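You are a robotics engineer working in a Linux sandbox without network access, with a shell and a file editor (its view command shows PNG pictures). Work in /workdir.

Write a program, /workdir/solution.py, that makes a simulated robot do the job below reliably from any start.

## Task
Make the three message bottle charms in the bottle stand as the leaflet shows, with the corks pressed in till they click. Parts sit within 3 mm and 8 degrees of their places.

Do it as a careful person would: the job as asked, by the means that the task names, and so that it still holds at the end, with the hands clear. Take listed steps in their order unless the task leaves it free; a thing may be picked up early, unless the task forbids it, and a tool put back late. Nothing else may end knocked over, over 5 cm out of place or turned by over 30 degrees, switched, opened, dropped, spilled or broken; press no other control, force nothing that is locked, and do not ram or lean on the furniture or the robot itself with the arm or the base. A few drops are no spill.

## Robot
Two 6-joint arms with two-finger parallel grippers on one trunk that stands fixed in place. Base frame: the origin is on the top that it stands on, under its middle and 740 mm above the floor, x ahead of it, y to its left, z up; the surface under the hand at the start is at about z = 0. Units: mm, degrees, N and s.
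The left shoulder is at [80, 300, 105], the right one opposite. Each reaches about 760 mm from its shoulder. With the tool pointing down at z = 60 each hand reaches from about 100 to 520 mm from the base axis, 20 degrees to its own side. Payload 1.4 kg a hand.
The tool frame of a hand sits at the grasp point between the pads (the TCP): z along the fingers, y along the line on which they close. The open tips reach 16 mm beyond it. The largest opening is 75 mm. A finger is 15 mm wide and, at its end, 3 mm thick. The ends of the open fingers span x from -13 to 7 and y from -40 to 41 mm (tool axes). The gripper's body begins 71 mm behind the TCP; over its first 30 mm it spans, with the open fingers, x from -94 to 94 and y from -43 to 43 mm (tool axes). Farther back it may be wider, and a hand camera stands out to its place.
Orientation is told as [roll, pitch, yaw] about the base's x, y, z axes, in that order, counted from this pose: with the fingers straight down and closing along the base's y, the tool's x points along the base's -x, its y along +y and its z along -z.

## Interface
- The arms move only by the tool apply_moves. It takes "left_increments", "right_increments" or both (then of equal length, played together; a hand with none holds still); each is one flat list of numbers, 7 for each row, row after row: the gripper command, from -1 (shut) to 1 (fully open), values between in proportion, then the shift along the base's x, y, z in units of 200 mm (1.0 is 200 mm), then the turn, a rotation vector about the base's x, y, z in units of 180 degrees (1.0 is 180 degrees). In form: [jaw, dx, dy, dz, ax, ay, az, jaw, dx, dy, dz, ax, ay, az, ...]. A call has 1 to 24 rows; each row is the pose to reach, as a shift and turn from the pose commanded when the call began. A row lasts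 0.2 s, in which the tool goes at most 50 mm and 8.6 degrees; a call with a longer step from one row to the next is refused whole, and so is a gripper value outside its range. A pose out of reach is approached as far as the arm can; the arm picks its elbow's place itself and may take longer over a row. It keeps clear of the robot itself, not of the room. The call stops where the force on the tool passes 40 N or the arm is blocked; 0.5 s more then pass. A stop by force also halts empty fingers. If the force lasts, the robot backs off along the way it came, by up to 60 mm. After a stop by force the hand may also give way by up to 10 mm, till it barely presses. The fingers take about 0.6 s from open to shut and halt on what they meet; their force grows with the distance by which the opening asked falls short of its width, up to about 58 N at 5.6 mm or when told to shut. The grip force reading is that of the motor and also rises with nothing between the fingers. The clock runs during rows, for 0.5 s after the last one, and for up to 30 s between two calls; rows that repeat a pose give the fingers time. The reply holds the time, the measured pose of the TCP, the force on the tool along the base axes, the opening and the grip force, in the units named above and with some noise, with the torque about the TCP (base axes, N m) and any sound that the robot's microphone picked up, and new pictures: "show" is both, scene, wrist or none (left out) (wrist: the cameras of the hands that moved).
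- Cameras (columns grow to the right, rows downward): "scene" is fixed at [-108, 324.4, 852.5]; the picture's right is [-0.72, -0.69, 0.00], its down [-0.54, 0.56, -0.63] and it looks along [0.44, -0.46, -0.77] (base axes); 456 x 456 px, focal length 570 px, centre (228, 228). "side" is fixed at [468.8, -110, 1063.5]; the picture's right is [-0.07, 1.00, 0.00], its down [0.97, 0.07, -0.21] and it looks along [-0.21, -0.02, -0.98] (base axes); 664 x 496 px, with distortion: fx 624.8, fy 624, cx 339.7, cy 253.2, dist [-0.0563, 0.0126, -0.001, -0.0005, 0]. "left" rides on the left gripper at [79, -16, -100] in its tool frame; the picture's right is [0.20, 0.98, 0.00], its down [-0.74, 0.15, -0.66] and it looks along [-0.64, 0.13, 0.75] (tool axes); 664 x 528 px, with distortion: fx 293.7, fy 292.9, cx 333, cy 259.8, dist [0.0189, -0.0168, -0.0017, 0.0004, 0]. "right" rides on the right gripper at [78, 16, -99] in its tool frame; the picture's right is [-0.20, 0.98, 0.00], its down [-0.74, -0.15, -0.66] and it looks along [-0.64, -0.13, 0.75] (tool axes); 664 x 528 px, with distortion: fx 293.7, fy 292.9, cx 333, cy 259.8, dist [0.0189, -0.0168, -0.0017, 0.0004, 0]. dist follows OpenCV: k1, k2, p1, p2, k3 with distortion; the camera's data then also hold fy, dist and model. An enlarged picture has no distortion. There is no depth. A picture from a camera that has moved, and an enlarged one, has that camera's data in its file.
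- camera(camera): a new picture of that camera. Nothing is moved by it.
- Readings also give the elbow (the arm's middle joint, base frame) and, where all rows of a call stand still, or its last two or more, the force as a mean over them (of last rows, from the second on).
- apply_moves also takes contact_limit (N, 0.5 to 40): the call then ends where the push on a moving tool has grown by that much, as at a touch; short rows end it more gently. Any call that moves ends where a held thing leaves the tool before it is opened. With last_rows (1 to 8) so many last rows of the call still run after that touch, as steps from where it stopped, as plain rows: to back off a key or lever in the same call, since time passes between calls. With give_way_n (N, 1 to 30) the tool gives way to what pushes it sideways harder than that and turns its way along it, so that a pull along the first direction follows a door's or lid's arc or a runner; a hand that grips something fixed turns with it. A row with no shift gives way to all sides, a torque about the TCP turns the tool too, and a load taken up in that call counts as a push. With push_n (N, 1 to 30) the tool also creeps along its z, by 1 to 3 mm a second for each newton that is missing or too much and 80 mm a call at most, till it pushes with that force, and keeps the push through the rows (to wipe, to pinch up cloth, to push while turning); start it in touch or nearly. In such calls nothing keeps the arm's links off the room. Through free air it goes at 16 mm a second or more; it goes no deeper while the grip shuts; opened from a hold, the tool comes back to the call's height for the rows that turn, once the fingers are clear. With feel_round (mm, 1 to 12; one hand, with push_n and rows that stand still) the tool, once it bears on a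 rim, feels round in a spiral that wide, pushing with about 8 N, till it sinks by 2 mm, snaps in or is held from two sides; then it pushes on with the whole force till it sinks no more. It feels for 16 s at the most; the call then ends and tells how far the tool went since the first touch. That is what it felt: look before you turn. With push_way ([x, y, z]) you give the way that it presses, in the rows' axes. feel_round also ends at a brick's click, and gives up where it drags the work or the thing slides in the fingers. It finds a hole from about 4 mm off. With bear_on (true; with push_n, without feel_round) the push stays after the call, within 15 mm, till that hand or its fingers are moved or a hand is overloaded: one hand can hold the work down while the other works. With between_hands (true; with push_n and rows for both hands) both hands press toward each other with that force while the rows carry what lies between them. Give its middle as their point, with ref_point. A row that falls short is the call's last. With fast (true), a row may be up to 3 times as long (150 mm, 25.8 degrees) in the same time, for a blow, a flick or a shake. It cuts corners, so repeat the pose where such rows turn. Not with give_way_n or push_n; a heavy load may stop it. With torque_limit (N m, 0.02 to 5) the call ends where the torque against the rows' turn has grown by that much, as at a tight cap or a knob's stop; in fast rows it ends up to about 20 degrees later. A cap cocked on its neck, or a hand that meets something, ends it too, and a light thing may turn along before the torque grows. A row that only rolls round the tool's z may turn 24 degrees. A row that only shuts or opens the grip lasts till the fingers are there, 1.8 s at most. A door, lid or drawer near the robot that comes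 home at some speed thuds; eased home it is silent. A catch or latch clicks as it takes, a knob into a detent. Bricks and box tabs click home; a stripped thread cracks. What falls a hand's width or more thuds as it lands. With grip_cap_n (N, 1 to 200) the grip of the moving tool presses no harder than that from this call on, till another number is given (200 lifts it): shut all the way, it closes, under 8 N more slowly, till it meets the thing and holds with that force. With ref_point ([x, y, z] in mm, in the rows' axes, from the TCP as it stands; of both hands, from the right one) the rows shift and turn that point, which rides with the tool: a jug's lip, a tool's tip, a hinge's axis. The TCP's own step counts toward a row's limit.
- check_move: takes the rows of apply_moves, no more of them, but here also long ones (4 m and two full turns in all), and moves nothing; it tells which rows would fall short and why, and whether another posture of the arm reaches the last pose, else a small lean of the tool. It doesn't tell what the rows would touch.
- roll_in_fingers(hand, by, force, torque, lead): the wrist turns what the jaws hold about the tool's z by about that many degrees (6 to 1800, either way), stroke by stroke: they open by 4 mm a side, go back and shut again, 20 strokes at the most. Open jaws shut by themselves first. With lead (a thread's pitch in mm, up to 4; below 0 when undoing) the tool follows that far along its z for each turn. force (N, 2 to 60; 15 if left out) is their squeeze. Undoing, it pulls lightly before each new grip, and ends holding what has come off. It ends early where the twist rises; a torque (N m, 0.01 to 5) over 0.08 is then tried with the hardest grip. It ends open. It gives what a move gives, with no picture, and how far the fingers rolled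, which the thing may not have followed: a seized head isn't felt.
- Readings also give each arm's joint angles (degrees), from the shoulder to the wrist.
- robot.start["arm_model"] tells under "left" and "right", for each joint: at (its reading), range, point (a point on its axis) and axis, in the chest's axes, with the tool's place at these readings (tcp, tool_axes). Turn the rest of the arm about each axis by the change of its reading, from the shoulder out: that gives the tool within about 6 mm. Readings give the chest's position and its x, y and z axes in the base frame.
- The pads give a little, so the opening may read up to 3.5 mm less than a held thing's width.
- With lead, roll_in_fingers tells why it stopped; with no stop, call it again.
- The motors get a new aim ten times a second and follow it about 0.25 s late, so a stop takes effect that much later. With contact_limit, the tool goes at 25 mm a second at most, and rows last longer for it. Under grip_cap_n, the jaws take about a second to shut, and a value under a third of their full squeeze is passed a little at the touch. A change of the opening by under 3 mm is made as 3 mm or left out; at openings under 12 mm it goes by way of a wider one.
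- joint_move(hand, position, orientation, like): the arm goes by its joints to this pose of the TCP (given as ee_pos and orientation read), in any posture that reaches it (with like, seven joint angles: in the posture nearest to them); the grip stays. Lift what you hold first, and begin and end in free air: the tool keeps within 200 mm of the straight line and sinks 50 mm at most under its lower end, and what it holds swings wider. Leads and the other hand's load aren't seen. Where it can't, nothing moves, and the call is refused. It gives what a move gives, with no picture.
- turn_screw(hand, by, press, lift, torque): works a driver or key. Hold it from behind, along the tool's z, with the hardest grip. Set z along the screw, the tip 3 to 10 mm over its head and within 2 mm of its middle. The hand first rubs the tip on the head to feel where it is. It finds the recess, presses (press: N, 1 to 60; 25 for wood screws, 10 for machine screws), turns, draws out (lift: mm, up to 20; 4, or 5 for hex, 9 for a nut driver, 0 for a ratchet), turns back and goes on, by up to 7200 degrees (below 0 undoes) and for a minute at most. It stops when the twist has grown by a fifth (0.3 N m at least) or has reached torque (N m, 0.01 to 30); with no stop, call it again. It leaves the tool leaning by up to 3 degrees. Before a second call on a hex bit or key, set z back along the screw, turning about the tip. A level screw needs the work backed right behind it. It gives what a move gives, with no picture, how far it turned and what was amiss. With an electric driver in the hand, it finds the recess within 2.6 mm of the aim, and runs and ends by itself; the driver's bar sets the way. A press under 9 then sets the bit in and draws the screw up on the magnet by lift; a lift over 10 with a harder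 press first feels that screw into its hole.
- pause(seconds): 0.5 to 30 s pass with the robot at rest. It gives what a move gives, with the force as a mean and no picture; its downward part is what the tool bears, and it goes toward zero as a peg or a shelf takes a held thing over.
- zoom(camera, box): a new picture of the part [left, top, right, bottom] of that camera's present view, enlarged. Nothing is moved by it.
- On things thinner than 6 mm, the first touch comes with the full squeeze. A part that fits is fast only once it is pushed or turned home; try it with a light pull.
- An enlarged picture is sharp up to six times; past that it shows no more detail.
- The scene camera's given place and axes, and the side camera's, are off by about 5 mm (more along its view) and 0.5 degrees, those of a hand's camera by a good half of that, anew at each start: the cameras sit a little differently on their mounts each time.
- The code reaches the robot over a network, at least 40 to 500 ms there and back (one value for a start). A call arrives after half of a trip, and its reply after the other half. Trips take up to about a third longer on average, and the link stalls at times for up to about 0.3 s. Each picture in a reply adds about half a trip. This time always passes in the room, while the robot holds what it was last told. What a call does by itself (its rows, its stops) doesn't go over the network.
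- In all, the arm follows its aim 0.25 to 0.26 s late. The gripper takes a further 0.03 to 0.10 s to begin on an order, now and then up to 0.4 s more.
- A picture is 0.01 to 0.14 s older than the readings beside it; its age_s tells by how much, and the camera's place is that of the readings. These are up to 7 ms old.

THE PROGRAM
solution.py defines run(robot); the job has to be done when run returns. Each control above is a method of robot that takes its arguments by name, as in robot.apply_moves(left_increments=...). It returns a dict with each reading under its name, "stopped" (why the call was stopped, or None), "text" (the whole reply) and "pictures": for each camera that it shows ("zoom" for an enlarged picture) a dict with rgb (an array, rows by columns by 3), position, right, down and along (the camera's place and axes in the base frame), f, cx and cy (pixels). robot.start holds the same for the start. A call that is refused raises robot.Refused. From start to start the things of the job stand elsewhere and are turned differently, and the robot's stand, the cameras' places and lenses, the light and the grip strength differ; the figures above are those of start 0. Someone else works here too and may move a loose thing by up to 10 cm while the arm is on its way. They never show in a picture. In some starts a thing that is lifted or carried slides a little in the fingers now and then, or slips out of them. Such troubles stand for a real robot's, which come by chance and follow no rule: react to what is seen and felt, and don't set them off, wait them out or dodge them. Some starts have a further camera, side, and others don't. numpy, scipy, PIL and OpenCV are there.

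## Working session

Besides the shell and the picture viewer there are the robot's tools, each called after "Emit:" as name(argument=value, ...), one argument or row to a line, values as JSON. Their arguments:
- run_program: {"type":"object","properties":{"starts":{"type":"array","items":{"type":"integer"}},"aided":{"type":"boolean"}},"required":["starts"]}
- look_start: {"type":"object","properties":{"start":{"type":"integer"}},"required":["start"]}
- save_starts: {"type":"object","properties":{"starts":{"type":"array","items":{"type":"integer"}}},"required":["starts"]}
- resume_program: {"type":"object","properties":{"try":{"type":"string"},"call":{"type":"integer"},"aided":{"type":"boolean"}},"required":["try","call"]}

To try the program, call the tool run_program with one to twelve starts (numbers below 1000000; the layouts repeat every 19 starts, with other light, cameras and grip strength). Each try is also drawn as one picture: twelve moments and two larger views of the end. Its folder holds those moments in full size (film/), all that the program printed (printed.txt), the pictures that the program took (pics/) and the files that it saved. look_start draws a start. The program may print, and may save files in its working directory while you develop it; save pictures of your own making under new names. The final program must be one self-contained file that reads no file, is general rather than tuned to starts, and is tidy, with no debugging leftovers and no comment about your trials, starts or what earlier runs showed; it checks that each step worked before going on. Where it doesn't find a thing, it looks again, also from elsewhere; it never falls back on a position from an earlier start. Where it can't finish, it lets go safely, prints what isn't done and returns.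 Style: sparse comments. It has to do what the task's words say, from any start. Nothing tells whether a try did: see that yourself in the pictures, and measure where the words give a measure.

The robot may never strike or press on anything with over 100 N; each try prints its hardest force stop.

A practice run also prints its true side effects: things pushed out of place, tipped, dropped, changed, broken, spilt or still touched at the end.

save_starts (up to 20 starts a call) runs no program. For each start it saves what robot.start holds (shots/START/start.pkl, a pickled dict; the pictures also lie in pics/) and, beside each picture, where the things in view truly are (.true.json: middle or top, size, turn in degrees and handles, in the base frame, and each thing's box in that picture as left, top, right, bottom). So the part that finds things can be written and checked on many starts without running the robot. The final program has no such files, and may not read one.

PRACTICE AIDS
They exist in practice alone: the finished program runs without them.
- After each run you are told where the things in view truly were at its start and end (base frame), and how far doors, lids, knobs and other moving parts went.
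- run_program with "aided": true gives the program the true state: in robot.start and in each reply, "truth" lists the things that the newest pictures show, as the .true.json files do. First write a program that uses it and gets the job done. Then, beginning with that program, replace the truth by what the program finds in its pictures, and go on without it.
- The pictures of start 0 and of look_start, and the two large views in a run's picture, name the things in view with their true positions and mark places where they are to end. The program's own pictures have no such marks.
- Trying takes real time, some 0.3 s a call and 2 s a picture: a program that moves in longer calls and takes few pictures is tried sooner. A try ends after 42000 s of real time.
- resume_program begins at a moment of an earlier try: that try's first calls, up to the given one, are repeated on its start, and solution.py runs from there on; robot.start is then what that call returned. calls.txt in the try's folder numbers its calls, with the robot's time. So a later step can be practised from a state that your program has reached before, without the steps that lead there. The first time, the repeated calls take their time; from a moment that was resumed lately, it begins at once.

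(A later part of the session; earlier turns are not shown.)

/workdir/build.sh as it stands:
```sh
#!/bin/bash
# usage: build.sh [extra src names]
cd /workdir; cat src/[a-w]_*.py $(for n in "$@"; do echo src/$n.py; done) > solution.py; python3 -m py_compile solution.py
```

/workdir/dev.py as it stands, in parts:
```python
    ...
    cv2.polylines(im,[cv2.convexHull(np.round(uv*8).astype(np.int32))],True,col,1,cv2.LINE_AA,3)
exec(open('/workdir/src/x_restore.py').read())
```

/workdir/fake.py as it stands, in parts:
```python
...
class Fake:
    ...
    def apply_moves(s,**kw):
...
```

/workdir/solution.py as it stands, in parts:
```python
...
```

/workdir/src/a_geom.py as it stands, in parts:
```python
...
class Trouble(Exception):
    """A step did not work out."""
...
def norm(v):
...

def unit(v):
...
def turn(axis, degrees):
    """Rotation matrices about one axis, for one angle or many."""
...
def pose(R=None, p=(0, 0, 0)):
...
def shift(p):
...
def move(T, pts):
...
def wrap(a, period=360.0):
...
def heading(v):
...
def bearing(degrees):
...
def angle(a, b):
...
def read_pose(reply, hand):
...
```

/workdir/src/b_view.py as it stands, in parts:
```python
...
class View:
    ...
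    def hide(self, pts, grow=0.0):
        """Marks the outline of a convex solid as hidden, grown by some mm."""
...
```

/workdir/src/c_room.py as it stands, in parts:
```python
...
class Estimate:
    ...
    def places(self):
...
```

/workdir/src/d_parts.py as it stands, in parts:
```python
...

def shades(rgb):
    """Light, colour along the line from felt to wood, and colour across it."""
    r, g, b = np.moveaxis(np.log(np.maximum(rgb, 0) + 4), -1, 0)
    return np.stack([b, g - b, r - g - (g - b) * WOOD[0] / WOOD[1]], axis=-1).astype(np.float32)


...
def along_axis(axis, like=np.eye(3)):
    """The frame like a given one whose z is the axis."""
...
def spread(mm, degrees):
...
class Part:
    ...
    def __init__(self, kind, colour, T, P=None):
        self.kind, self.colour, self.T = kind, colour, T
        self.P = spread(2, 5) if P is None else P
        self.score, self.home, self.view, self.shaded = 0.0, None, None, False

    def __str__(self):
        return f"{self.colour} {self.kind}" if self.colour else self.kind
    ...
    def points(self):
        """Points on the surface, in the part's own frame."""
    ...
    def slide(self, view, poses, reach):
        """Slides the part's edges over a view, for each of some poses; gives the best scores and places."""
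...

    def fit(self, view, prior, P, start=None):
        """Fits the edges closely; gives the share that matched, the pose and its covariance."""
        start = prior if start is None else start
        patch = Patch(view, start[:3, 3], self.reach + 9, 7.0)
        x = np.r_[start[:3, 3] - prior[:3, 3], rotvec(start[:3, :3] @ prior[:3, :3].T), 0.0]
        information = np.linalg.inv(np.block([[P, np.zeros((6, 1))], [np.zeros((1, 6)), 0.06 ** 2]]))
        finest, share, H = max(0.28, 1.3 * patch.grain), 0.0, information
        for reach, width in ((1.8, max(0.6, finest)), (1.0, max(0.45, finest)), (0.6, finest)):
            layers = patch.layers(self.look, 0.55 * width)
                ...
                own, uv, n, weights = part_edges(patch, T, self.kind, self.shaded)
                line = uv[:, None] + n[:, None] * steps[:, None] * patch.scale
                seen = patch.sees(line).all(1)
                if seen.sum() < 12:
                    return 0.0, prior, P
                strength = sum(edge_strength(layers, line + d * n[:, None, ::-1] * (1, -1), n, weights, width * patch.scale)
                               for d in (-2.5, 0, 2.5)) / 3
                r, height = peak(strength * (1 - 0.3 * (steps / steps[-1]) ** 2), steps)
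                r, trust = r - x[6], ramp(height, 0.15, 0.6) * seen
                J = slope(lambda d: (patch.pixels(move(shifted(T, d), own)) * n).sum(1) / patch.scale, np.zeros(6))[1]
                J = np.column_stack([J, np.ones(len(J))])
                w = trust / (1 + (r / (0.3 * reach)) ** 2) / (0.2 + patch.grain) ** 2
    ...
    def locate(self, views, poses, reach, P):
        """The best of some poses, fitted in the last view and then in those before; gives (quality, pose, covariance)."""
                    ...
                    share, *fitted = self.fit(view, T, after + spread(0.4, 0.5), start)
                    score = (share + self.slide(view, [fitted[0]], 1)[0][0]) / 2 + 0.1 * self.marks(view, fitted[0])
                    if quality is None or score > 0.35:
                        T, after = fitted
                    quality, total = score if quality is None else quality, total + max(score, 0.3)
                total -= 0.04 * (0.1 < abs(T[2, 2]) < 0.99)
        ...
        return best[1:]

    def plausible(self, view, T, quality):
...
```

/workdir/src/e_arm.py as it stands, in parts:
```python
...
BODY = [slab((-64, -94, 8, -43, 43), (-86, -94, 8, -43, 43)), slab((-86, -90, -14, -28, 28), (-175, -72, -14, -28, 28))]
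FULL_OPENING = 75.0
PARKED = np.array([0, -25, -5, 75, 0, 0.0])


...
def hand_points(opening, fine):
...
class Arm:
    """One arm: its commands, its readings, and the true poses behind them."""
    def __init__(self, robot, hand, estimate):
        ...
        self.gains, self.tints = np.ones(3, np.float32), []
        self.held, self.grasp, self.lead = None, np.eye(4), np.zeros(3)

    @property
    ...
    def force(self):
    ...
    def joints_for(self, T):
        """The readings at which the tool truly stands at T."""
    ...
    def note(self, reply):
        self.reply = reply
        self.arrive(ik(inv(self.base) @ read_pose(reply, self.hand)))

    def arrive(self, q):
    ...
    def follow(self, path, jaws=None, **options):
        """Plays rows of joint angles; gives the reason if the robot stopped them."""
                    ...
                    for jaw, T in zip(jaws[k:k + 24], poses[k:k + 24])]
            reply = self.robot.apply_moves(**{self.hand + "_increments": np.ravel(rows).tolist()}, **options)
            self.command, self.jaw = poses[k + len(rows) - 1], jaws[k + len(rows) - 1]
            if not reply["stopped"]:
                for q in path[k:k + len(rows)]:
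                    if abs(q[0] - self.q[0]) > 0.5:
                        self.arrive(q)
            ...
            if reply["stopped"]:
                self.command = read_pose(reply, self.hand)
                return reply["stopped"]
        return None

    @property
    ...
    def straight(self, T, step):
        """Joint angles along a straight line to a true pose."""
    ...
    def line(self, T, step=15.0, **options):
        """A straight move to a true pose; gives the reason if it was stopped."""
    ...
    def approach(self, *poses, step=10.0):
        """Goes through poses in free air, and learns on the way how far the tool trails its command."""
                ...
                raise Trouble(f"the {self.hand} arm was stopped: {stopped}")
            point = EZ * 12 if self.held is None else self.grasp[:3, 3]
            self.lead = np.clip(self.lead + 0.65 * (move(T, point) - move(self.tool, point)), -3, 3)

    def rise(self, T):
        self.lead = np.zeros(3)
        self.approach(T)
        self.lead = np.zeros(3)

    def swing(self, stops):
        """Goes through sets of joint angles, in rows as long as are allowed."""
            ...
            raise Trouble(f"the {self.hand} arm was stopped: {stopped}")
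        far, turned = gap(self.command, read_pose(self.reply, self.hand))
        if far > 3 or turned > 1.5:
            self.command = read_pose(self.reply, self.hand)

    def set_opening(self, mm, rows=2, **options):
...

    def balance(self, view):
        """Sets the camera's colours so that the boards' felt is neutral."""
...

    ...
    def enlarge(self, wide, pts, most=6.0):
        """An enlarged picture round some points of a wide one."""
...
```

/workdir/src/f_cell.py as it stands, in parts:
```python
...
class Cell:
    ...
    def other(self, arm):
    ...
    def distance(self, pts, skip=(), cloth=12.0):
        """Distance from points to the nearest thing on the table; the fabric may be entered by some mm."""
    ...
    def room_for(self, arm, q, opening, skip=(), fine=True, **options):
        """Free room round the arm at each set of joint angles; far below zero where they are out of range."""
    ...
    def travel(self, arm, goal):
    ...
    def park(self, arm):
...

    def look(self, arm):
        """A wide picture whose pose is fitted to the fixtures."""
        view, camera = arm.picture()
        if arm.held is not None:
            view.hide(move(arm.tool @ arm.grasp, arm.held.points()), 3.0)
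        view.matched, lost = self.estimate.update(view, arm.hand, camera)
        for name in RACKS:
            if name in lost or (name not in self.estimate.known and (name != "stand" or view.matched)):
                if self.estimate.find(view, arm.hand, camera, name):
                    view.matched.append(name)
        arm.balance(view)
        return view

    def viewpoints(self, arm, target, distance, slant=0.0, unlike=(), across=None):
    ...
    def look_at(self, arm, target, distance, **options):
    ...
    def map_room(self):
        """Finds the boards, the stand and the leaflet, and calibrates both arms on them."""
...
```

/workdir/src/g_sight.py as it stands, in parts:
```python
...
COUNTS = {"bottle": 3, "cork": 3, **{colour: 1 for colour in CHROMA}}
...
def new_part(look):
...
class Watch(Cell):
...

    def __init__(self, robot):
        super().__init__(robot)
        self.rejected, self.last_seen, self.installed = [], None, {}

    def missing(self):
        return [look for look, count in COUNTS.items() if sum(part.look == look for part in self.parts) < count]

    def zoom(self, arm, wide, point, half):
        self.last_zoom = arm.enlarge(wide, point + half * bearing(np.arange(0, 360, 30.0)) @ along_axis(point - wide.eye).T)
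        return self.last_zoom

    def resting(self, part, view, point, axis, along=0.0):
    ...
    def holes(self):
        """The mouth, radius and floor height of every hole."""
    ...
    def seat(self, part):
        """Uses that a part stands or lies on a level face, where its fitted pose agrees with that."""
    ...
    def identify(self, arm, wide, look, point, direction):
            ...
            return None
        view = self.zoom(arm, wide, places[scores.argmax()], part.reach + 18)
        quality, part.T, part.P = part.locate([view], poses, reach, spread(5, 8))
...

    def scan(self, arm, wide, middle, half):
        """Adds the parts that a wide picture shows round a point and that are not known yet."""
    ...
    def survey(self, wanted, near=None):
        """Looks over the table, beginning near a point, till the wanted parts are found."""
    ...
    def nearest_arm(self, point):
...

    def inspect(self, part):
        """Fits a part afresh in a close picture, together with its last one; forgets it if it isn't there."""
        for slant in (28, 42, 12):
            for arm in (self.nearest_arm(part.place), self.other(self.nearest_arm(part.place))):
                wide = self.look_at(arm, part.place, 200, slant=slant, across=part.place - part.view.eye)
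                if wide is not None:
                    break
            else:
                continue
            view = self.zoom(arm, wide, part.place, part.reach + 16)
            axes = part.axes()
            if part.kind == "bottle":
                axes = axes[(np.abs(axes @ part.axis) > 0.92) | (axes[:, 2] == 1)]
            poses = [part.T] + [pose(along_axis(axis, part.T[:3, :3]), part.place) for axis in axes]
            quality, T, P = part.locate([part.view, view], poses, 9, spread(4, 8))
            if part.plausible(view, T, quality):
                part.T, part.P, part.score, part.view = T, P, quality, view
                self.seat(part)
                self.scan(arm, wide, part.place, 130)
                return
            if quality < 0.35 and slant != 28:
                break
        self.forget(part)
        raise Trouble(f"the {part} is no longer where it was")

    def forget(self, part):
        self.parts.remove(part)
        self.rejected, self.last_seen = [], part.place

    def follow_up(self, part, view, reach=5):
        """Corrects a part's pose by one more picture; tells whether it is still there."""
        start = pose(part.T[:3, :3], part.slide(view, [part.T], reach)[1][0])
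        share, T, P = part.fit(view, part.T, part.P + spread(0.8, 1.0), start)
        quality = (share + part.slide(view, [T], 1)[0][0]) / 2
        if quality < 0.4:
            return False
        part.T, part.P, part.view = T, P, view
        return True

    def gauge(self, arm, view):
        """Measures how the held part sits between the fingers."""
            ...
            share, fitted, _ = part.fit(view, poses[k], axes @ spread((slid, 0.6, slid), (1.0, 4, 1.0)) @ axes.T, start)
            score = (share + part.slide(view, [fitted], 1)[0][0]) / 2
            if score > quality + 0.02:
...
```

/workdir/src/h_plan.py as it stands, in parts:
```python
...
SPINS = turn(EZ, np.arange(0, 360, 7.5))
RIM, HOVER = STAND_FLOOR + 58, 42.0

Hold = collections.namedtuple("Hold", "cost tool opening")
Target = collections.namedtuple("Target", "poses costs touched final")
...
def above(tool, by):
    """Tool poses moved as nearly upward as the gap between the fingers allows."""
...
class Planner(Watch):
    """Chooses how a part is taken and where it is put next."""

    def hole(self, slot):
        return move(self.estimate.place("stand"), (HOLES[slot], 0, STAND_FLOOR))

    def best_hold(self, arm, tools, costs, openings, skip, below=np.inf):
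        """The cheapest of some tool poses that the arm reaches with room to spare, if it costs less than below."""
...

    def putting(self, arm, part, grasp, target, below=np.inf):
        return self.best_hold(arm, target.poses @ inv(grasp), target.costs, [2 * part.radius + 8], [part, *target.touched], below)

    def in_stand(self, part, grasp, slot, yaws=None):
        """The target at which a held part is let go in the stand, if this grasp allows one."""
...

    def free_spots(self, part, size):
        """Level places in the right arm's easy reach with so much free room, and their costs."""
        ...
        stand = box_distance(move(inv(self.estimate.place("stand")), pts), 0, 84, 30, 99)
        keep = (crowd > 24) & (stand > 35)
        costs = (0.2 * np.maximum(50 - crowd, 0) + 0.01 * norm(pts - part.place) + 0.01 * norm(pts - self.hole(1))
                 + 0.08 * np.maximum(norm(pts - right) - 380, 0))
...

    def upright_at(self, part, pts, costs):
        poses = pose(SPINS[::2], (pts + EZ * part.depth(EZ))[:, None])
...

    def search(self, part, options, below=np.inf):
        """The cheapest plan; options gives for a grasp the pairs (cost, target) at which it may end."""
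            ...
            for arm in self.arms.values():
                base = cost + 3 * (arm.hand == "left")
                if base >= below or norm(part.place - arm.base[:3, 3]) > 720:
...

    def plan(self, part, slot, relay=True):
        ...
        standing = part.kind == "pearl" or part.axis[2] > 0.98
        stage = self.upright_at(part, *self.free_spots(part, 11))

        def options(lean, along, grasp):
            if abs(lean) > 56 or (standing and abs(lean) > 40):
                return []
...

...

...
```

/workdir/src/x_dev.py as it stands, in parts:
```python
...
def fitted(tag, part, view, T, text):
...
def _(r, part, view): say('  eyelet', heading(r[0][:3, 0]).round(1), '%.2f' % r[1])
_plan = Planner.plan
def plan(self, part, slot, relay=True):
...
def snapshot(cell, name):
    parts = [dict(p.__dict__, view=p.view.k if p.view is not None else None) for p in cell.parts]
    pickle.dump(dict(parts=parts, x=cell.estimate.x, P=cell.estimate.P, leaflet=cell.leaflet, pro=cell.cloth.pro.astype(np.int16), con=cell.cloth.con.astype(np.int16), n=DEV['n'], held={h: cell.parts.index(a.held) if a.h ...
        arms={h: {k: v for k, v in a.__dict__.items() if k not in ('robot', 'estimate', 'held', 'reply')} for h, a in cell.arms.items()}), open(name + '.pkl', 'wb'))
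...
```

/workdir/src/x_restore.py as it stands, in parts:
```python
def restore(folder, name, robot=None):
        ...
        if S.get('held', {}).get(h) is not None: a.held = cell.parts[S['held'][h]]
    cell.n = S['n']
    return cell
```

```bash
cd /workdir; python3 - <<'E'
import re
def sub(path, old, new, count=1):
    s=open(path).read()
    assert s.count(old)>=1, (path, old)
    assert count!=1 or s.count(old)==1, (path, old, s.count(old))
    open(path,'w').write(s.replace(old,new))
open('ed.py','w').write('''def sub(path, old, new, count=1):
    path = '/workdir/src/' + path + '.py'
    s=open(path).read()
    assert s.count(old)==count, (path, old, s.count(old))
    open(path,'w').write(s.replace(old,new))
''')
from ed import sub
# ---- parts
sub('d_parts', '''

def shades(rgb):''', '''# By how many mm the edges seem to lie outside the true ones.
BLOOM = {"bottle": 0.05, "cork": 0.06, "scroll": 0.0, "pearl": -0.04}


def shades(rgb):''')
sub('d_parts', 'r, trust = r - x[6], ramp', 'r, trust = r - x[6] - BLOOM[self.kind], ramp')
sub('d_parts', '''        self.score, self.home, self.view, self.shaded = 0.0, None, None, False
''', '''        self.score, self.home, self.view, self.shaded = 0.0, None, None, False
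        self.sure, self.tries = False, 0
''')
sub('d_parts', '''                    if quality is None or score > 0.35:
                        T, after = fitted
''', '''                    if quality is None or (score > 0.35 and self.agreement(views[-1], fitted[0]) > self.agreement(views[-1], T) - 0.1):
                        T, after = fitted
''')
sub('d_parts', 'score = (share + self.slide(view, [fitted[0]], 1)[0][0]) / 2 + 0.1', 'score = (share + self.agreement(view, fitted[0])) / 2 + 0.1')
sub('d_parts', '''    def fit(self, view, prior, P, start=None):''', '''    def agreement(self, view, T):
        return self.slide(view, [T], 1)[0][0]

    def fit(self, view, prior, P, start=None):''')
sub('g_sight', 'quality = (share + part.slide(view, [T], 1)[0][0]) / 2', 'quality = (share + part.agreement(view, T)) / 2')
sub('g_sight', 'score = (share + part.slide(view, [fitted], 1)[0][0]) / 2', 'score = (share + part.agreement(view, fitted)) / 2')

# ---- arm
sub('e_arm', '''        self.held, self.grasp, self.lead = None, np.eye(4), np.zeros(3)
''', '''        self.held, self.grasp, self.lead, self.snapped = None, np.eye(4), np.zeros(3), False
''')
sub('e_arm', '''        self.reply = reply
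        self.arrive(''', '''        self.reply = reply
        self.snapped |= any(word in str(reply.get("heard")) for word in ("snap", "click"))
        self.arrive(''')
sub('e_arm', '''            reply = self.robot.apply_moves(**{self.hand + "_increments": np.ravel(rows).tolist()}, **options)
''', '''            try:
                reply = self.robot.apply_moves(**{self.hand + "_increments": np.ravel(rows).tolist()}, **options)
            except self.robot.Refused as refusal:
                raise Trouble(f"a move was refused: {refusal}")
''')
sub('e_arm', '''                self.command = read_pose(reply, self.hand)
                return reply["stopped"]
        return None
''', '''                self.take_reading()
                return reply["stopped"]
        return None

    def take_reading(self):
        """Takes the measured pose for the commanded one, after the robot has changed that by itself."""
        self.command = read_pose(self.reply, self.hand)
''')
sub('e_arm', '''        if far > 3 or turned > 1.5:
            self.command = read_pose(self.reply, self.hand)
''', '''        if far > 3 or turned > 1.5:
            self.take_reading()
''')
sub('e_arm', '''            point = EZ * 12 if self.held is None else self.grasp[:3, 3]
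            self.lead = np.clip(self.lead + 0.65 * (move(T, point) - move(self.tool, point)), -3, 3)
''', '''            self.lead = np.clip(self.lead + 0.65 * self.short_of(T), -3, 3)

    def short_of(self, T):
        """The way that the fingertips or the held part still have to go to a pose."""
        point = EZ * 12 if self.held is None else self.grasp[:3, 3]
        return move(T, point) - move(self.tool, point)
''')
sub('e_arm', '''    def balance(self, view):''', '''    def push(self, newtons):
        """Presses along the fingers; the robot leaves its command as deep as that took."""
        reached = self.tool[:3, 3]
        self.follow([self.aim] * 8, push_n=newtons)
        return norm(self.tool[:3, 3] - reached)

    def balance(self, view):''')

# ---- sight
sub('g_sight', '''    def zoom(self, arm, wide, point, half):
        self.last_zoom = arm.enlarge(wide, point + half * bearing(np.arange(0, 360, 30.0)) @ along_axis(point - wide.eye).T)
        return self.last_zoom
''', '''    def look(self, arm):
        before = self.estimate.place("stand")
        view = super().look(arm)
        for part in self.installed.values():
            part.T = self.estimate.place("stand") @ inv(before) @ part.T
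        return view

    @staticmethod
    def zoom(arm, wide, *balls):
        """An enlarged picture that holds some balls, each given as (middle, radius)."""
        ring = bearing(np.arange(0, 360, 30.0))
        return arm.enlarge(wide, np.vstack([point + half * ring @ along_axis(point - wide.eye).T for point, half in balls]))
''')
sub('g_sight', 'self.zoom(arm, wide, places[scores.argmax()], part.reach + 18)', 'self.zoom(arm, wide, (places[scores.argmax()], part.reach + 18))')
s=open('src/g_sight.py').read()
a=s.index('    def inspect(self, part):'); b=s.index('    def follow_up(')
s=s[:a]+'''    def inspect(self, part):
        """Fits a part afresh in a close picture, together with its last one; forgets it if it isn't there."""
        before = [] if part.view is None else [part.view]
        for slant in (28, 42, 12):
            for arm in (self.nearest_arm(part.place), self.other(self.nearest_arm(part.place))):
                wide = self.look_at(arm, part.place, 200, slant=slant, across=part.place - part.view.eye if before else None)
                if wide is not None:
                    break
            else:
                continue
            view = self.zoom(arm, wide, (part.place, part.reach + 16))
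            axes = part.axes()
            if part.kind == "bottle":
                axes = axes[(np.abs(axes @ part.axis) > 0.92) | (axes[:, 2] == 1)]
            poses = [part.T] + [pose(along_axis(axis, part.T[:3, :3]), part.place) for axis in axes]
            quality, T, P = part.locate(before + [view], poses, 9, spread(4, 8))
            if part.plausible(view, T, quality):
                part.T, part.P, part.score, part.view, part.sure = T, P, quality, view, True
                self.seat(part)
                twins = [other for other in self.parts if other is not part and other.distance(part.place) < 0]
                if any(other.home is not None for other in twins):
                    break
                self.parts = [other for other in self.parts if other not in twins]
                self.scan(arm, wide, part.place, 130)
                return True
            if quality < 0.35 and slant != 28:
                break
        self.forget(part)
        return False

    def weed(self):
        """Where more parts of a sort are known than there are, takes a closer look at the least clear ones."""
        for look, count in COUNTS.items():
            for _ in range(4):
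                alike = [part for part in self.parts if part.look == look]
                doubtful = [part for part in alike if not part.sure and part.home is None]
                if len(alike) > count and doubtful:
                    self.inspect(min(doubtful, key=lambda part: part.score))

    def forget(self, part):
        self.parts = [other for other in self.parts if other is not part]
        self.rejected, self.last_seen[part.look] = [], part.place

'''+s[b:]
s=s.replace("self.rejected, self.last_seen, self.installed = [], None, {}","self.rejected, self.last_seen, self.installed = [], {}, {}")
open('src/g_sight.py','w').write(s)

# ---- plan
s=open('src/h_plan.py').read()
a=s.index('    def in_stand('); b=s.index('    def free_spots(')
s=s[:a]+'''    def mouth(self, kind, slot):
        """The middle of the opening that a kind of part goes into."""
        if kind == "bottle":
            return move(self.estimate.place("stand"), (HOLES[slot], 0, STAND_TOP))
        return move(self.installed["bottle", slot].T, EZ * 29)

    def in_stand(self, part, grasp, slot, measured=False):
        """The target at which a held part is let go in the stand, if this grasp allows one."""
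        tips = move(inv(grasp), hand_points(round(2 * part.radius), False)[:, :3])
        tips = tips[norm(tips[:, :2]) < 26, 2].min()
        z = {"bottle": SEATED["bottle"], "pearl": 1.2 - tips, "scroll": max(2.0 - tips, -1.0), "cork": SEATED["cork"]}[part.kind]
        fits = {"bottle": tips > -13, "pearl": True, "scroll": z < 8,
                "cork": tips > (-5.6 if measured else -3.1) and angle(grasp[:3, 2], -EZ) < 9}[part.kind]
        askew = np.abs(wrap(heading(SPINS[:, :, 0]), 180)) * (measured and part.kind == "cork")
        poses = pose(self.estimate.place("stand")[:3, :3] @ SPINS, self.mouth(part.kind, slot) + EZ * z)
        touched = [other for other in self.parts if other.home == slot]
        return Target(poses, 40 * (askew > 1) + 0.3 * askew, touched, True) if fits else None

'''+s[b:]
open('src/h_plan.py','w').write(s)
sub('h_plan', '''    def hole(self, slot):
        return move(self.estimate.place("stand"), (HOLES[slot], 0, STAND_FLOOR))

''', '')
sub('h_plan', 'RIM, HOVER = STAND_FLOOR + 58, 42.0\n', '''HOVER = 42.0
# How high a part's middle ends above the mouth that it goes into.
SEATED = {"bottle": 29.0 + STAND_FLOOR - STAND_TOP, "pearl": -48.0, "scroll": -27.0, "cork": 6.0}
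''')
sub('h_plan', '''target.costs, [2 * part.radius + 8], [part, *target.touched], below)''', '''target.costs, openings, [part, *target.touched], below)''')
sub('h_plan', '''    def putting(self, arm, part, grasp, target, below=np.inf):
''', '''    def putting(self, arm, part, grasp, target, below=np.inf):
        openings = [2 * part.radius + 16, 2 * part.radius + 8]
''')
sub('h_plan', '''        keep = (crowd > 24) & (stand > 35)
''', '''        pits = np.min([norm((pts - mouth)[:, :2]) - radius for mouth, radius, _ in self.holes()], axis=0)
        keep = (crowd > 24) & (stand > 35) & (pits > size + 2)
''')
sub('h_plan', '0.01 * norm(pts - self.hole(1))', '0.01 * norm(pts - self.mouth("bottle", 1))')
s=open('src/h_plan.py').read()
a=s.index('    def upright_at('); b=s.index('    def search(')
s=s[:a]+'''    def put_aside(self, part, axis=EZ, drops=(0,)):
        """The target of all free spots for a part with its axis so, from which it may have to drop by some mm."""
        pts, costs = self.free_spots(part, 11 if axis is EZ else part.reach + 8)
        spins = SPINS[::2] @ along_axis(axis)
        poses = [pose(spins, (pts + EZ * (part.depth(axis) + drop))[:, None]).reshape(-1, 4, 4) for drop in drops]
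        return Target(np.vstack(poses), np.concatenate([np.repeat(costs + 3 * drop, len(spins)) for drop in drops]), [], False)

'''+s[b:]
open('src/h_plan.py','w').write(s)
sub('h_plan', 'stage = self.upright_at(part, *self.free_spots(part, 11))', 'stage = self.put_aside(part)')
sub('h_plan', '''base = cost + 3 * (arm.hand == "left")''', '''base = cost + (43 if target.final else 3) * (arm.hand == "left")''')
sub('h_plan', '''            if abs(lean) > 56 or (standing and abs(lean) > 40):''', '''            if abs(lean) > (40 if standing and part.kind != "pearl" else 56):''')
E
cat > src/i_job.py <<'E'


# ---------------------------------------------------------------- handling parts

SQUEEZE = {"bottle": 20, "pearl": 14, "scroll": 10, "cork": 25}
NUDGES = np.vstack([np.zeros(3), 0.9 * bearing(np.array([0.0, 120, 240]))])


class Hands(Planner):
    """Takes parts, carries them and puts them in."""

    def grip(self, arm, part, hold):
        """Goes over a part, looks once more and shuts the fingers on it."""
        in_part = inv(part.T) @ hold.tool
        self.park(self.other(arm))
        arm.set_opening(hold.opening)
        self.travel(arm, arm.joints_for(above(hold.tool, HOVER)))
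        wide = self.look(arm)
        if not self.follow_up(part, self.zoom(arm, wide, (part.place, part.reach + 12))):
            raise Trouble(f"the {part} does not show where it was")
        self.seat(part)
        self.scan(arm, wide, part.place, 130)
        tool = part.T @ in_part
        if self.room_for(arm, arm.joints_for(tool), hold.opening, [part])[0] < 0:
            raise Trouble(f"no room to take the {part}")
        arm.approach(*[above(tool, by) for by in (26, 14, 6, 0)])
        arm.set_opening(0, grip_cap_n=SQUEEZE[part.kind])
        if not -4 < arm.opening - 2 * part.radius < 2:
            raise Trouble(f"the fingers missed the {part}")
        grasp = inv(arm.tool) @ part.T
        R = DOWN if part.kind == "pearl" else along_axis(unit(grasp[:3, 2] * (1, 0, 1)), grasp[:3, :3])
        arm.held, arm.grasp = part, pose(R, grasp[:3, 3] * (1, 0, 1))

    def measure(self, arm, slot=None):
        """Looks at the held part, and at the bottle that it is meant for."""
        part, bottle = arm.held, self.installed.get(("bottle", slot))
        if not arm.holds():
            raise Trouble(f"the {part} has left the fingers")
        balls = [(move(arm.tool, arm.grasp[:3, 3]), part.reach + 14)] + [(self.mouth(part.kind, slot), 16) for _ in range(bottle is not None)]
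        view = self.zoom(arm, self.look(arm), *balls)
        self.gauge(arm, view)
        if part.kind == "cork" and slot is not None:
            arm.grasp = arm.grasp @ inv(part.T) @ part.eyelet(view)[0]
        if bottle is not None:
            view.hide(move(part.T, part.points()), 2.0)
            if self.follow_up(bottle, view, 2):
                self.seat(bottle)

    def carry(self, arm, target, slot=None):
        """Brings the held part over a target, as measured there; gives the hold for it, if there is one."""
        for k in range(4):
            aim = target()
            hold = None if aim is None else self.putting(arm, arm.held, arm.grasp, aim)
            if hold is None:
                break
            far, turned = gap(above(hold.tool, HOVER), arm.tool)
            if k and far < 12 and turned < 9:
                return hold
            self.travel(arm, arm.joints_for(above(hold.tool, HOVER)))
            try:
                self.measure(arm, slot)
            except Trouble:
                if slot is not None or not arm.holds():
                    raise
        return None

    def let_go(self, arm, opening):
        part, tool = arm.held, arm.tool
        part.T, part.P, part.view = tool @ arm.grasp, spread(1.0, 2.0), None
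        arm.set_opening(opening)
        arm.held = None
        arm.rise(above(tool, HOVER))

    def set_down(self, arm, planned=None):
        """Puts the held part down as planned, or else wherever the grasp allows; tells whether it stayed so."""
        part = arm.held
        axis = arm.tool[:3, :3] @ arm.grasp[:3, 2]
        for target in (planned, self.put_aside(part), self.put_aside(part, unit(axis * (1, 1, 0) + 1e-3 * EX)), self.put_aside(part, axis, (0, 5, 10))):
            hold = self.carry(arm, lambda: target)
            if hold is not None:
                break
        else:
            raise Trouble(f"no place to set the {part} down")
        arm.approach(*[above(hold.tool, by) for by in (20, 9, 4)])
        arm.line(hold.tool, 3.0)
        self.let_go(arm, hold.opening)
        stayed = self.follow_up(part, self.zoom(arm, self.look(arm), (part.place, part.reach + 12)))
        if stayed:
            self.seat(part)
        return stayed

    def insert(self, arm, slot):
        """Brings the held part home and lets go of it."""
        part = arm.held

        def target():
            return self.in_stand(part, arm.grasp, slot, measured=True)

        def home():
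            """The tool's pose at the end, and how deep the part is in by then."""
            if target() is None:
                raise Trouble(f"the {part} has slid in the fingers")
            place = target().poses[0, :3, 3]
            return pose(heading_kept, place) @ inv(arm.grasp), (self.mouth(part.kind, slot) - place)[2] + part.depth(EZ)

        hold = self.carry(arm, target, slot)
        if hold is None:
            raise Trouble(f"the {part} sits badly in the fingers")
        heading_kept = (hold.tool @ arm.grasp)[:3, :3]
        for aside in NUDGES:
            tool, depth = home()
            arm.approach(*[shift(EZ * (max(depth, 0) + by)) @ tool for by in (18, 11)])
            self.measure(arm, slot)
            tool, depth = home()
            tool = shift(aside) @ tool
            for _ in range(3):
                arm.approach(*[shift(EZ * (max(depth, 0) + by)) @ tool for by in (6, 2.5)])
                if norm(arm.short_of(tool)[:2]) < 0.6:
                    break
            inside = shift(EZ * max(depth - 7, 0)) @ tool
            if not arm.line(inside, 2.5) and arm.short_of(inside)[2] > -3.5:
                break
        else:
            raise Trouble(f"the {part} does not go in")
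        if part.kind == "cork":
            self.press(arm)
        else:
            arm.line(tool, 2.5)
        self.let_go(arm, hold.opening)

    @staticmethod
    def press(arm):
        """Presses the held cork ever harder till it clicks, and takes the push off again."""
        arm.set_opening(0, grip_cap_n=200)
        for newtons in (10, 15, 20, 24):
            if not arm.snapped:
                arm.push(newtons)
        arm.ease_off()

    def free_hands(self):
        """After a mishap: brings both hands into free air and empties them."""
        for arm in self.arms.values():
            if arm.held is not None and not arm.holds():
                arm.held.T = arm.tool @ arm.grasp
                self.forget(arm.held)
                arm.held = None
            if arm.held is None and arm.jaw == -1:
                arm.set_opening(arm.opening + 9)
            if arm.tool[2, 3] < 105 and self.room_for(arm, arm.q, arm.opening, [arm.held])[0] < 25:
                arm.rise(above(arm.tool, min(HOVER, 120 - arm.tool[2, 3])))
            if arm.held is not None:
                self.set_down(arm)


# ---------------------------------------------------------------- the job

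ORDER = {"bottle": [None] * 3, "pearl": PEARLS, "scroll": SCROLLS, "cork": [None] * 3}
SLOTS = ("left", "middle", "right")


class Job(Hands):
    """Makes the charms in the leaflet's order, and checks each step."""

    def peer(self, slot):
        """An enlarged picture from straight above a place in the stand."""
        for arm in self.arms.values():
            wide = self.look_at(arm, self.mouth("bottle", slot) + EZ * 48, 185)
            if wide is not None:
                return self.zoom(arm, wide, (self.mouth("bottle", slot) + EZ * 48, 22))
        raise Trouble("no view into the stand")

    def confirm(self, part, slot):
        """Looks whether a part is in its place, and notes it as done if so."""
        part.T = pose(along_axis(EZ, part.T[:3, :3]), self.mouth(part.kind, slot) + EZ * SEATED[part.kind])
        part.P = spread(1.0, 1.5)
        view = self.peer(slot)
        if part.kind in ("bottle", "cork"):
            there = self.follow_up(part, view) and norm((part.place - self.mouth(part.kind, slot))[:2]) < 2
        else:
            there = part.shows_inside(view)
        if not there:
            self.forget(part)
            raise Trouble(f"the {part} is not in the stand")
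        self.seat(part)
        part.home, self.installed[part.kind, slot] = slot, part

    def fetch(self, kind, slot):
        """A loose part for a slot, freshly measured."""
        look = ORDER[kind][slot] or kind
        for _ in range(4):
            self.weed()
            loose = [part for part in self.parts if part.look == look and part.home is None]
            if not loose or (look in self.missing() and min(part.tries for part in loose) > 0):
                self.survey([look], self.last_seen.get(look))
                loose = [part for part in self.parts if part.look == look and part.home is None]
            if not loose:
                break
            part = min(loose, key=lambda part: norm(part.place - self.mouth("bottle", slot)) - 300 * part.axis[2] + 900 * part.tries)
            if self.inspect(part):
                part.tries += 1
                return part
        raise Trouble(f"no loose {look if look == kind else look + ' ' + kind} was found")

    def install(self, kind, slot):
        part = self.fetch(kind, slot)
        for _ in range(5):
            plan = self.plan(part, slot)
            if plan is None:
                raise Trouble(f"no way to take the {part}")
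            arm = plan.arm
            self.grip(arm, part, plan.pick)
            arm.rise(above(arm.tool, HOVER))
            if plan.target is None:
                break
            if not self.set_down(arm, plan.target) and not self.inspect(part):
                raise Trouble(f"the {part} did not stay where it was set down")
        else:
            raise Trouble(f"the {part} did not get to the stand")
        arm.snapped = False
        try:
            self.insert(arm, slot)
        except Trouble:
            if arm.held is None or arm.holds() or norm((arm.tool[:3, 3] - self.mouth(kind, slot))[:2]) > 30:
                raise
            self.let_go(arm, 2 * part.radius + 8)
        if kind == "cork" and not arm.snapped:
            raise Trouble("the cork did not click")
        self.confirm(part, slot)

    def align(self, slot):
        """Turns a finished charm in the stand till its eyelet faces the front."""
        cork = self.installed["cork", slot]
        for _ in range(4):
            cork.T = cork.eyelet(cork.view)[0]
            askew = wrap(heading(cork.T[:3, 0]) - self.estimate["stand"][2], 180)
            if abs(askew) < 4:
                self.aligned.add(slot)
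                return
            self.twist(cork, -askew)
            self.confirm(cork, slot)

    def twist(self, cork, degrees):
        arm, grasp = self.arms["right"], pose(DOWN, EZ * 13)
        for part_way in (1.0, 0.5, 0.25):
            spin = pose(turn(EZ, degrees * part_way))
            spins = [S for S in pose(SPINS)
                     if self.room_for(arm, arm.joints_for(cork.T @ S @ spin @ inv(grasp)), 36, [cork], fine=False)[0] > 2]
            hold = self.best_hold(arm, cork.T @ np.array(spins) @ inv(grasp), np.zeros(len(spins)), [34, 28], [cork]) if spins else None
            if hold is not None:
                self.grip(arm, cork, hold)
                arm.line(cork.T @ spin @ inv(cork.T) @ arm.tool, 8.0)
                return self.let_go(arm, hold.opening)
        raise Trouble("no way to turn the charm")

    def attempt(self, step, *arguments):
        try:
            self.free_hands()
            step(*arguments)
        except Trouble as trouble:
            print(f"Mishap: {trouble}.")

    def work(self):
        self.aligned = set()
        self.map_room()
        self.survey(COUNTS)
        before = None
        for kind in ORDER:
            for slot in [0, 1, 2] * 6:
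                if (kind, slot) not in self.installed and (before is None or (before, slot) in self.installed):
                    self.attempt(self.install, kind, slot)
                if kind == "cork" and (kind, slot) in self.installed and slot not in self.aligned:
                    self.attempt(self.align, slot)
            before = kind

    def finish(self):
        for arm in list(self.arms.values()) * 2:
            self.attempt(self.park, arm)
        for slot, name in enumerate(SLOTS):
            undone = [kind for kind in ORDER if (kind, slot) not in self.installed]
            if undone:
                print(f"Not done: the {name} charm lacks its {', '.join(undone)}.")
            elif slot not in self.aligned:
                print(f"Not done: the eyelet of the {name} charm is askew.")
E
cat > src/w_run.py <<'E'


def run(robot):
    job = Job(robot)
    job.attempt(job.work)
    job.finish()
E
python3 - <<'E'
import sys; sys.path.insert(0,'/workdir')
from ed import sub
sub('e_arm', '''    def push(self, newtons):
        """Presses along the fingers; the robot leaves its command as deep as that took."""
        reached = self.tool[:3, 3]
        self.follow([self.aim] * 8, push_n=newtons)
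        return norm(self.tool[:3, 3] - reached)
''', '''    def holds(self):
        if self.opening > 2 * self.held.radius - 6 and self.reply["stopped"]:
            self.set_opening(0)
        return self.opening > 2 * self.held.radius - 6

    def push(self, newtons):
        self.follow([self.aim] * 8, push_n=newtons)

    def ease_off(self):
        """Takes back the way by which a push has crept past what it pressed on."""
        for _ in range(5):
            load, start = self.force @ -self.tool[:3, 2], read_pose(self.reply, self.hand)
            self.command = start @ shift(EZ * np.clip(1.1 * load, 3, 20))
            self.follow(list(self.straight(self.tool, 5.0)) * 1 + [self.joints_for(self.tool)])
            if (start[:3, 3] - read_pose(self.reply, self.hand)[:3, 3]) @ start[:3, 2] > 0.7:
                break
        self.take_reading()
''')
sub('d_parts', '''    def eyelet(self, view):''', '''    def shows_inside(self, view):
        return True

    def eyelet(self, view):''')
E
grep -n "force" /workdir/runs/017*/log.txt | head -5; grep -n "push" /workdir/runs/01[67]*/log.txt | head -40
```

```text
grep: /workdir/runs/017*/log.txt: No such file or directory
grep: /workdir/runs/01[67]*/log.txt: No such file or directory
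```

```bash
cd /workdir; python3 - <<'E'
from ed import sub
s=open('src/e_arm.py').read()
a=s.index('    def push(self'); b=s.index('    def balance(')
s=s[:a]+'''    def push(self, newtons):
        self.follow([self.aim] * 8, push_n=newtons)

    def ease_off(self):
        """Takes back the way by which a push has crept past what it pressed on."""
        self.command = read_pose(self.reply, self.hand) @ shift(EZ * np.clip(SOFTNESS * self.force[2], 0, 32))
        self.lead = np.zeros(3)
        self.line(self.tool, 6.0)

'''+s[b:]
open('src/e_arm.py','w').write(s)
sub('e_arm','FULL_OPENING = 75.0\n','FULL_OPENING = 75.0\nSOFTNESS = 1.1  # mm by which the tool gives way to a newton\n')
sub('e_arm','''    def take_reading(self):
        """Takes the measured pose for the commanded one, after the robot has changed that by itself."""
        self.command = read_pose(self.reply, self.hand)
''','''    def check_command(self):
        """In free air: takes the measured pose for the commanded one if the robot has changed that by itself."""
        far, turned = gap(self.command, read_pose(self.reply, self.hand))
        if far > 2.5 or turned > 1.5:
            self.command = read_pose(self.reply, self.hand)
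''')
sub('e_arm','''                self.take_reading()
                return''','''                self.command = read_pose(reply, self.hand)
                return''')
sub('e_arm','''        far, turned = gap(self.command, read_pose(self.reply, self.hand))
        if far > 3 or turned > 1.5:
            self.take_reading()
''','''        self.check_command()
''')
sub('e_arm','''        self.approach(T)
        self.lead = np.zeros(3)
''','''        self.approach(T)
        self.lead = np.zeros(3)
        self.check_command()
''')
s=open('src/i_job.py').read()
a=s.index('    def fetch('); b=s.index('    def install(')
s=s[:a]+'''    def fetch(self, kind, slot):
        """A loose part for a slot, freshly measured."""
        look = ORDER[kind][slot] or kind

        def loose():
            return [part for part in self.parts if part.look == look and part.home is None]

        def effort(part):
            away = norm(part.place - self.mouth(kind, slot))
            return -999 if away < 25 else away - 300 * part.axis[2] + 900 * part.tries

        for _ in range(4):
            if look in self.last_seen or all(part.tries for part in loose()):
                self.survey([look], self.last_seen.pop(look, self.mouth(kind, slot)))
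            self.weed()
            if not loose():
                break
            part = min(loose(), key=effort)
            if self.inspect(part):
                part.tries += 1
                return part
        raise Trouble(f"no loose {new_part(look)} was found")

'''+s[b:]
a=s.index('    def align('); b=s.index('    def attempt(')
s=s[:a]+'''    def align(self, slot):
        """Turns a finished charm in the stand till its eyelet faces the front."""
        cork = self.installed["cork", slot]
        for _ in range(4):
            view = self.peer(slot)
            if not self.follow_up(cork, view):
                raise Trouble("a cork does not show in the stand")
            cork.T = cork.eyelet(view)[0]
            askew = wrap(heading(cork.T[:3, 0]) - self.estimate["stand"][2], 180)
            if abs(askew) < 4:
                return self.aligned.add(slot)
            self.twist(cork, -askew)

    def twist(self, cork, degrees):
        arm, tools = self.arms["right"], cork.T @ pose(SPINS) @ inv(pose(DOWN, EZ * 13))
        for share in (1.0, 0.5, 0.25):
            spin = pose(turn(EZ, degrees * share))
            free = self.room_for(arm, arm.joints_for(cork.T @ spin @ inv(cork.T) @ tools), 34, [cork]) > 2
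            hold = self.best_hold(arm, tools, 999.0 * ~free, [34, 28], [cork], 500)
            if hold is not None:
                self.grip(arm, cork, hold)
                arm.line(arm.tool @ arm.grasp @ spin @ inv(arm.grasp), 8.0)
                return self.let_go(arm, hold.opening)
        raise Trouble("no way to turn the charm")

'''+s[b:]
open('src/i_job.py','w').write(s)
sub('i_job','''                if kind == "cork" and (kind, slot) in self.installed and slot not in self.aligned:
                    self.attempt(self.align, slot)
            before = kind
''','''            before = kind
        for slot in [0, 1, 2] * 2:
            if ("cork", slot) in self.installed and slot not in self.aligned:
                self.attempt(self.align, slot)
''')
sub('i_job','''        self.aligned = set()
        self.map_room()''','''        self.map_room()''')
sub('i_job','''    def peer(self, slot):''','''    def __init__(self, robot):
        super().__init__(robot)
        self.aligned = set()

    def peer(self, slot):''')
sub('x_dev','''_plan = Planner.plan''','''@after(Arm, 'push')
def _(r, arm, n): say('  push', n, 'F', arm.force.round(1), 'z %.1f' % arm.tool[2, 3], 'snapped' if arm.snapped else '')
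@after(Arm, 'ease_off')
def _(r, arm): say('  eased', 'F', arm.force.round(1), 'z %.1f' % arm.tool[2, 3])
_check = Arm.check_command
def check_command(arm):
    d = arm.command[:3, 3] - read_pose(arm.reply, arm.hand)[:3, 3]
    if norm(d) > 2: say('  command off', d.round(1))
    _check(arm)
Arm.check_command = check_command
@after(Job, 'peer')
def _(v, self, slot): say('PEER', slot, 'v%d' % v.k, 'slant %.0f' % angle(v.eye - self.mouth('bottle', slot), EZ), sorted(k for k, s in self.installed if s == slot))
def attempt(self, step, *a):
    name = step.__name__ + ' ' + ' '.join(str(getattr(x, 'hand', x)) for x in a)
    try:
        self.free_hands()
        if step.__name__ in ('install', 'align'): snapshot(self, 's%d' % DEV['n']); say('BEGIN', name, 'clock', max(arm.reply['clock'] for arm in self.arms.values()))
        step(*a)
    except Trouble as e:
        say('TROUBLE', name, e); print('T%d' % DEV['n'], name, e)
    except Exception:
        say('CRASH', traceback.format_exc()); print('CRASH', name)
        DEV['crashes'] = DEV.get('crashes', 0) + 1
        if DEV['crashes'] > 2: finish(); raise SystemExit
    if step.__name__ == 'install': finish()
Job.attempt = attempt
_plan = Planner.plan''')
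sub('x_dev',"n=DEV['n'], held=","n=DEV['n'], aligned=cell.aligned, last_seen=cell.last_seen, held=")
sub('x_restore',"    cell.n = S['n']","    cell.n = S['n']; cell.aligned = S.get('aligned', set()); cell.last_seen = S.get('last_seen', {})")
E
cat > src/x_exp.py <<'E'

_run = run
def run(robot):
    try: _run(Spy(robot))
    finally: say('END'); finish()
E
./build.sh x_dev x_exp; python3 -m pyflakes solution.py 2>/dev/null | head; sed -n '/def survey/,/def nearest_arm/p' src/g_sight.py | head -5; ls runs | tail -5; du -sh runs; df -h /workdir | tail -1
```

```text
    def survey(self, wanted, near=None):
        """Looks over the table, beginning near a point, till the wanted parts are found."""
        stand = self.estimate.place("stand")
        stops = [("right", (300, 40)), ("right", (120, 100)), ("right", (-100, 100)), ("left", (-200, 60)), ("left", (-380, 130)),
                 ("right", (420, 120)), ("right", (380, -40)), ("right", (150, -60)), ("right", (0, 170)), ("right", (-120, -60)),
014_start25
014_start26
015_start23
016_start23
017_start23
966M	runs
/dev/vda        252G  2.5G   79G   4% /
```

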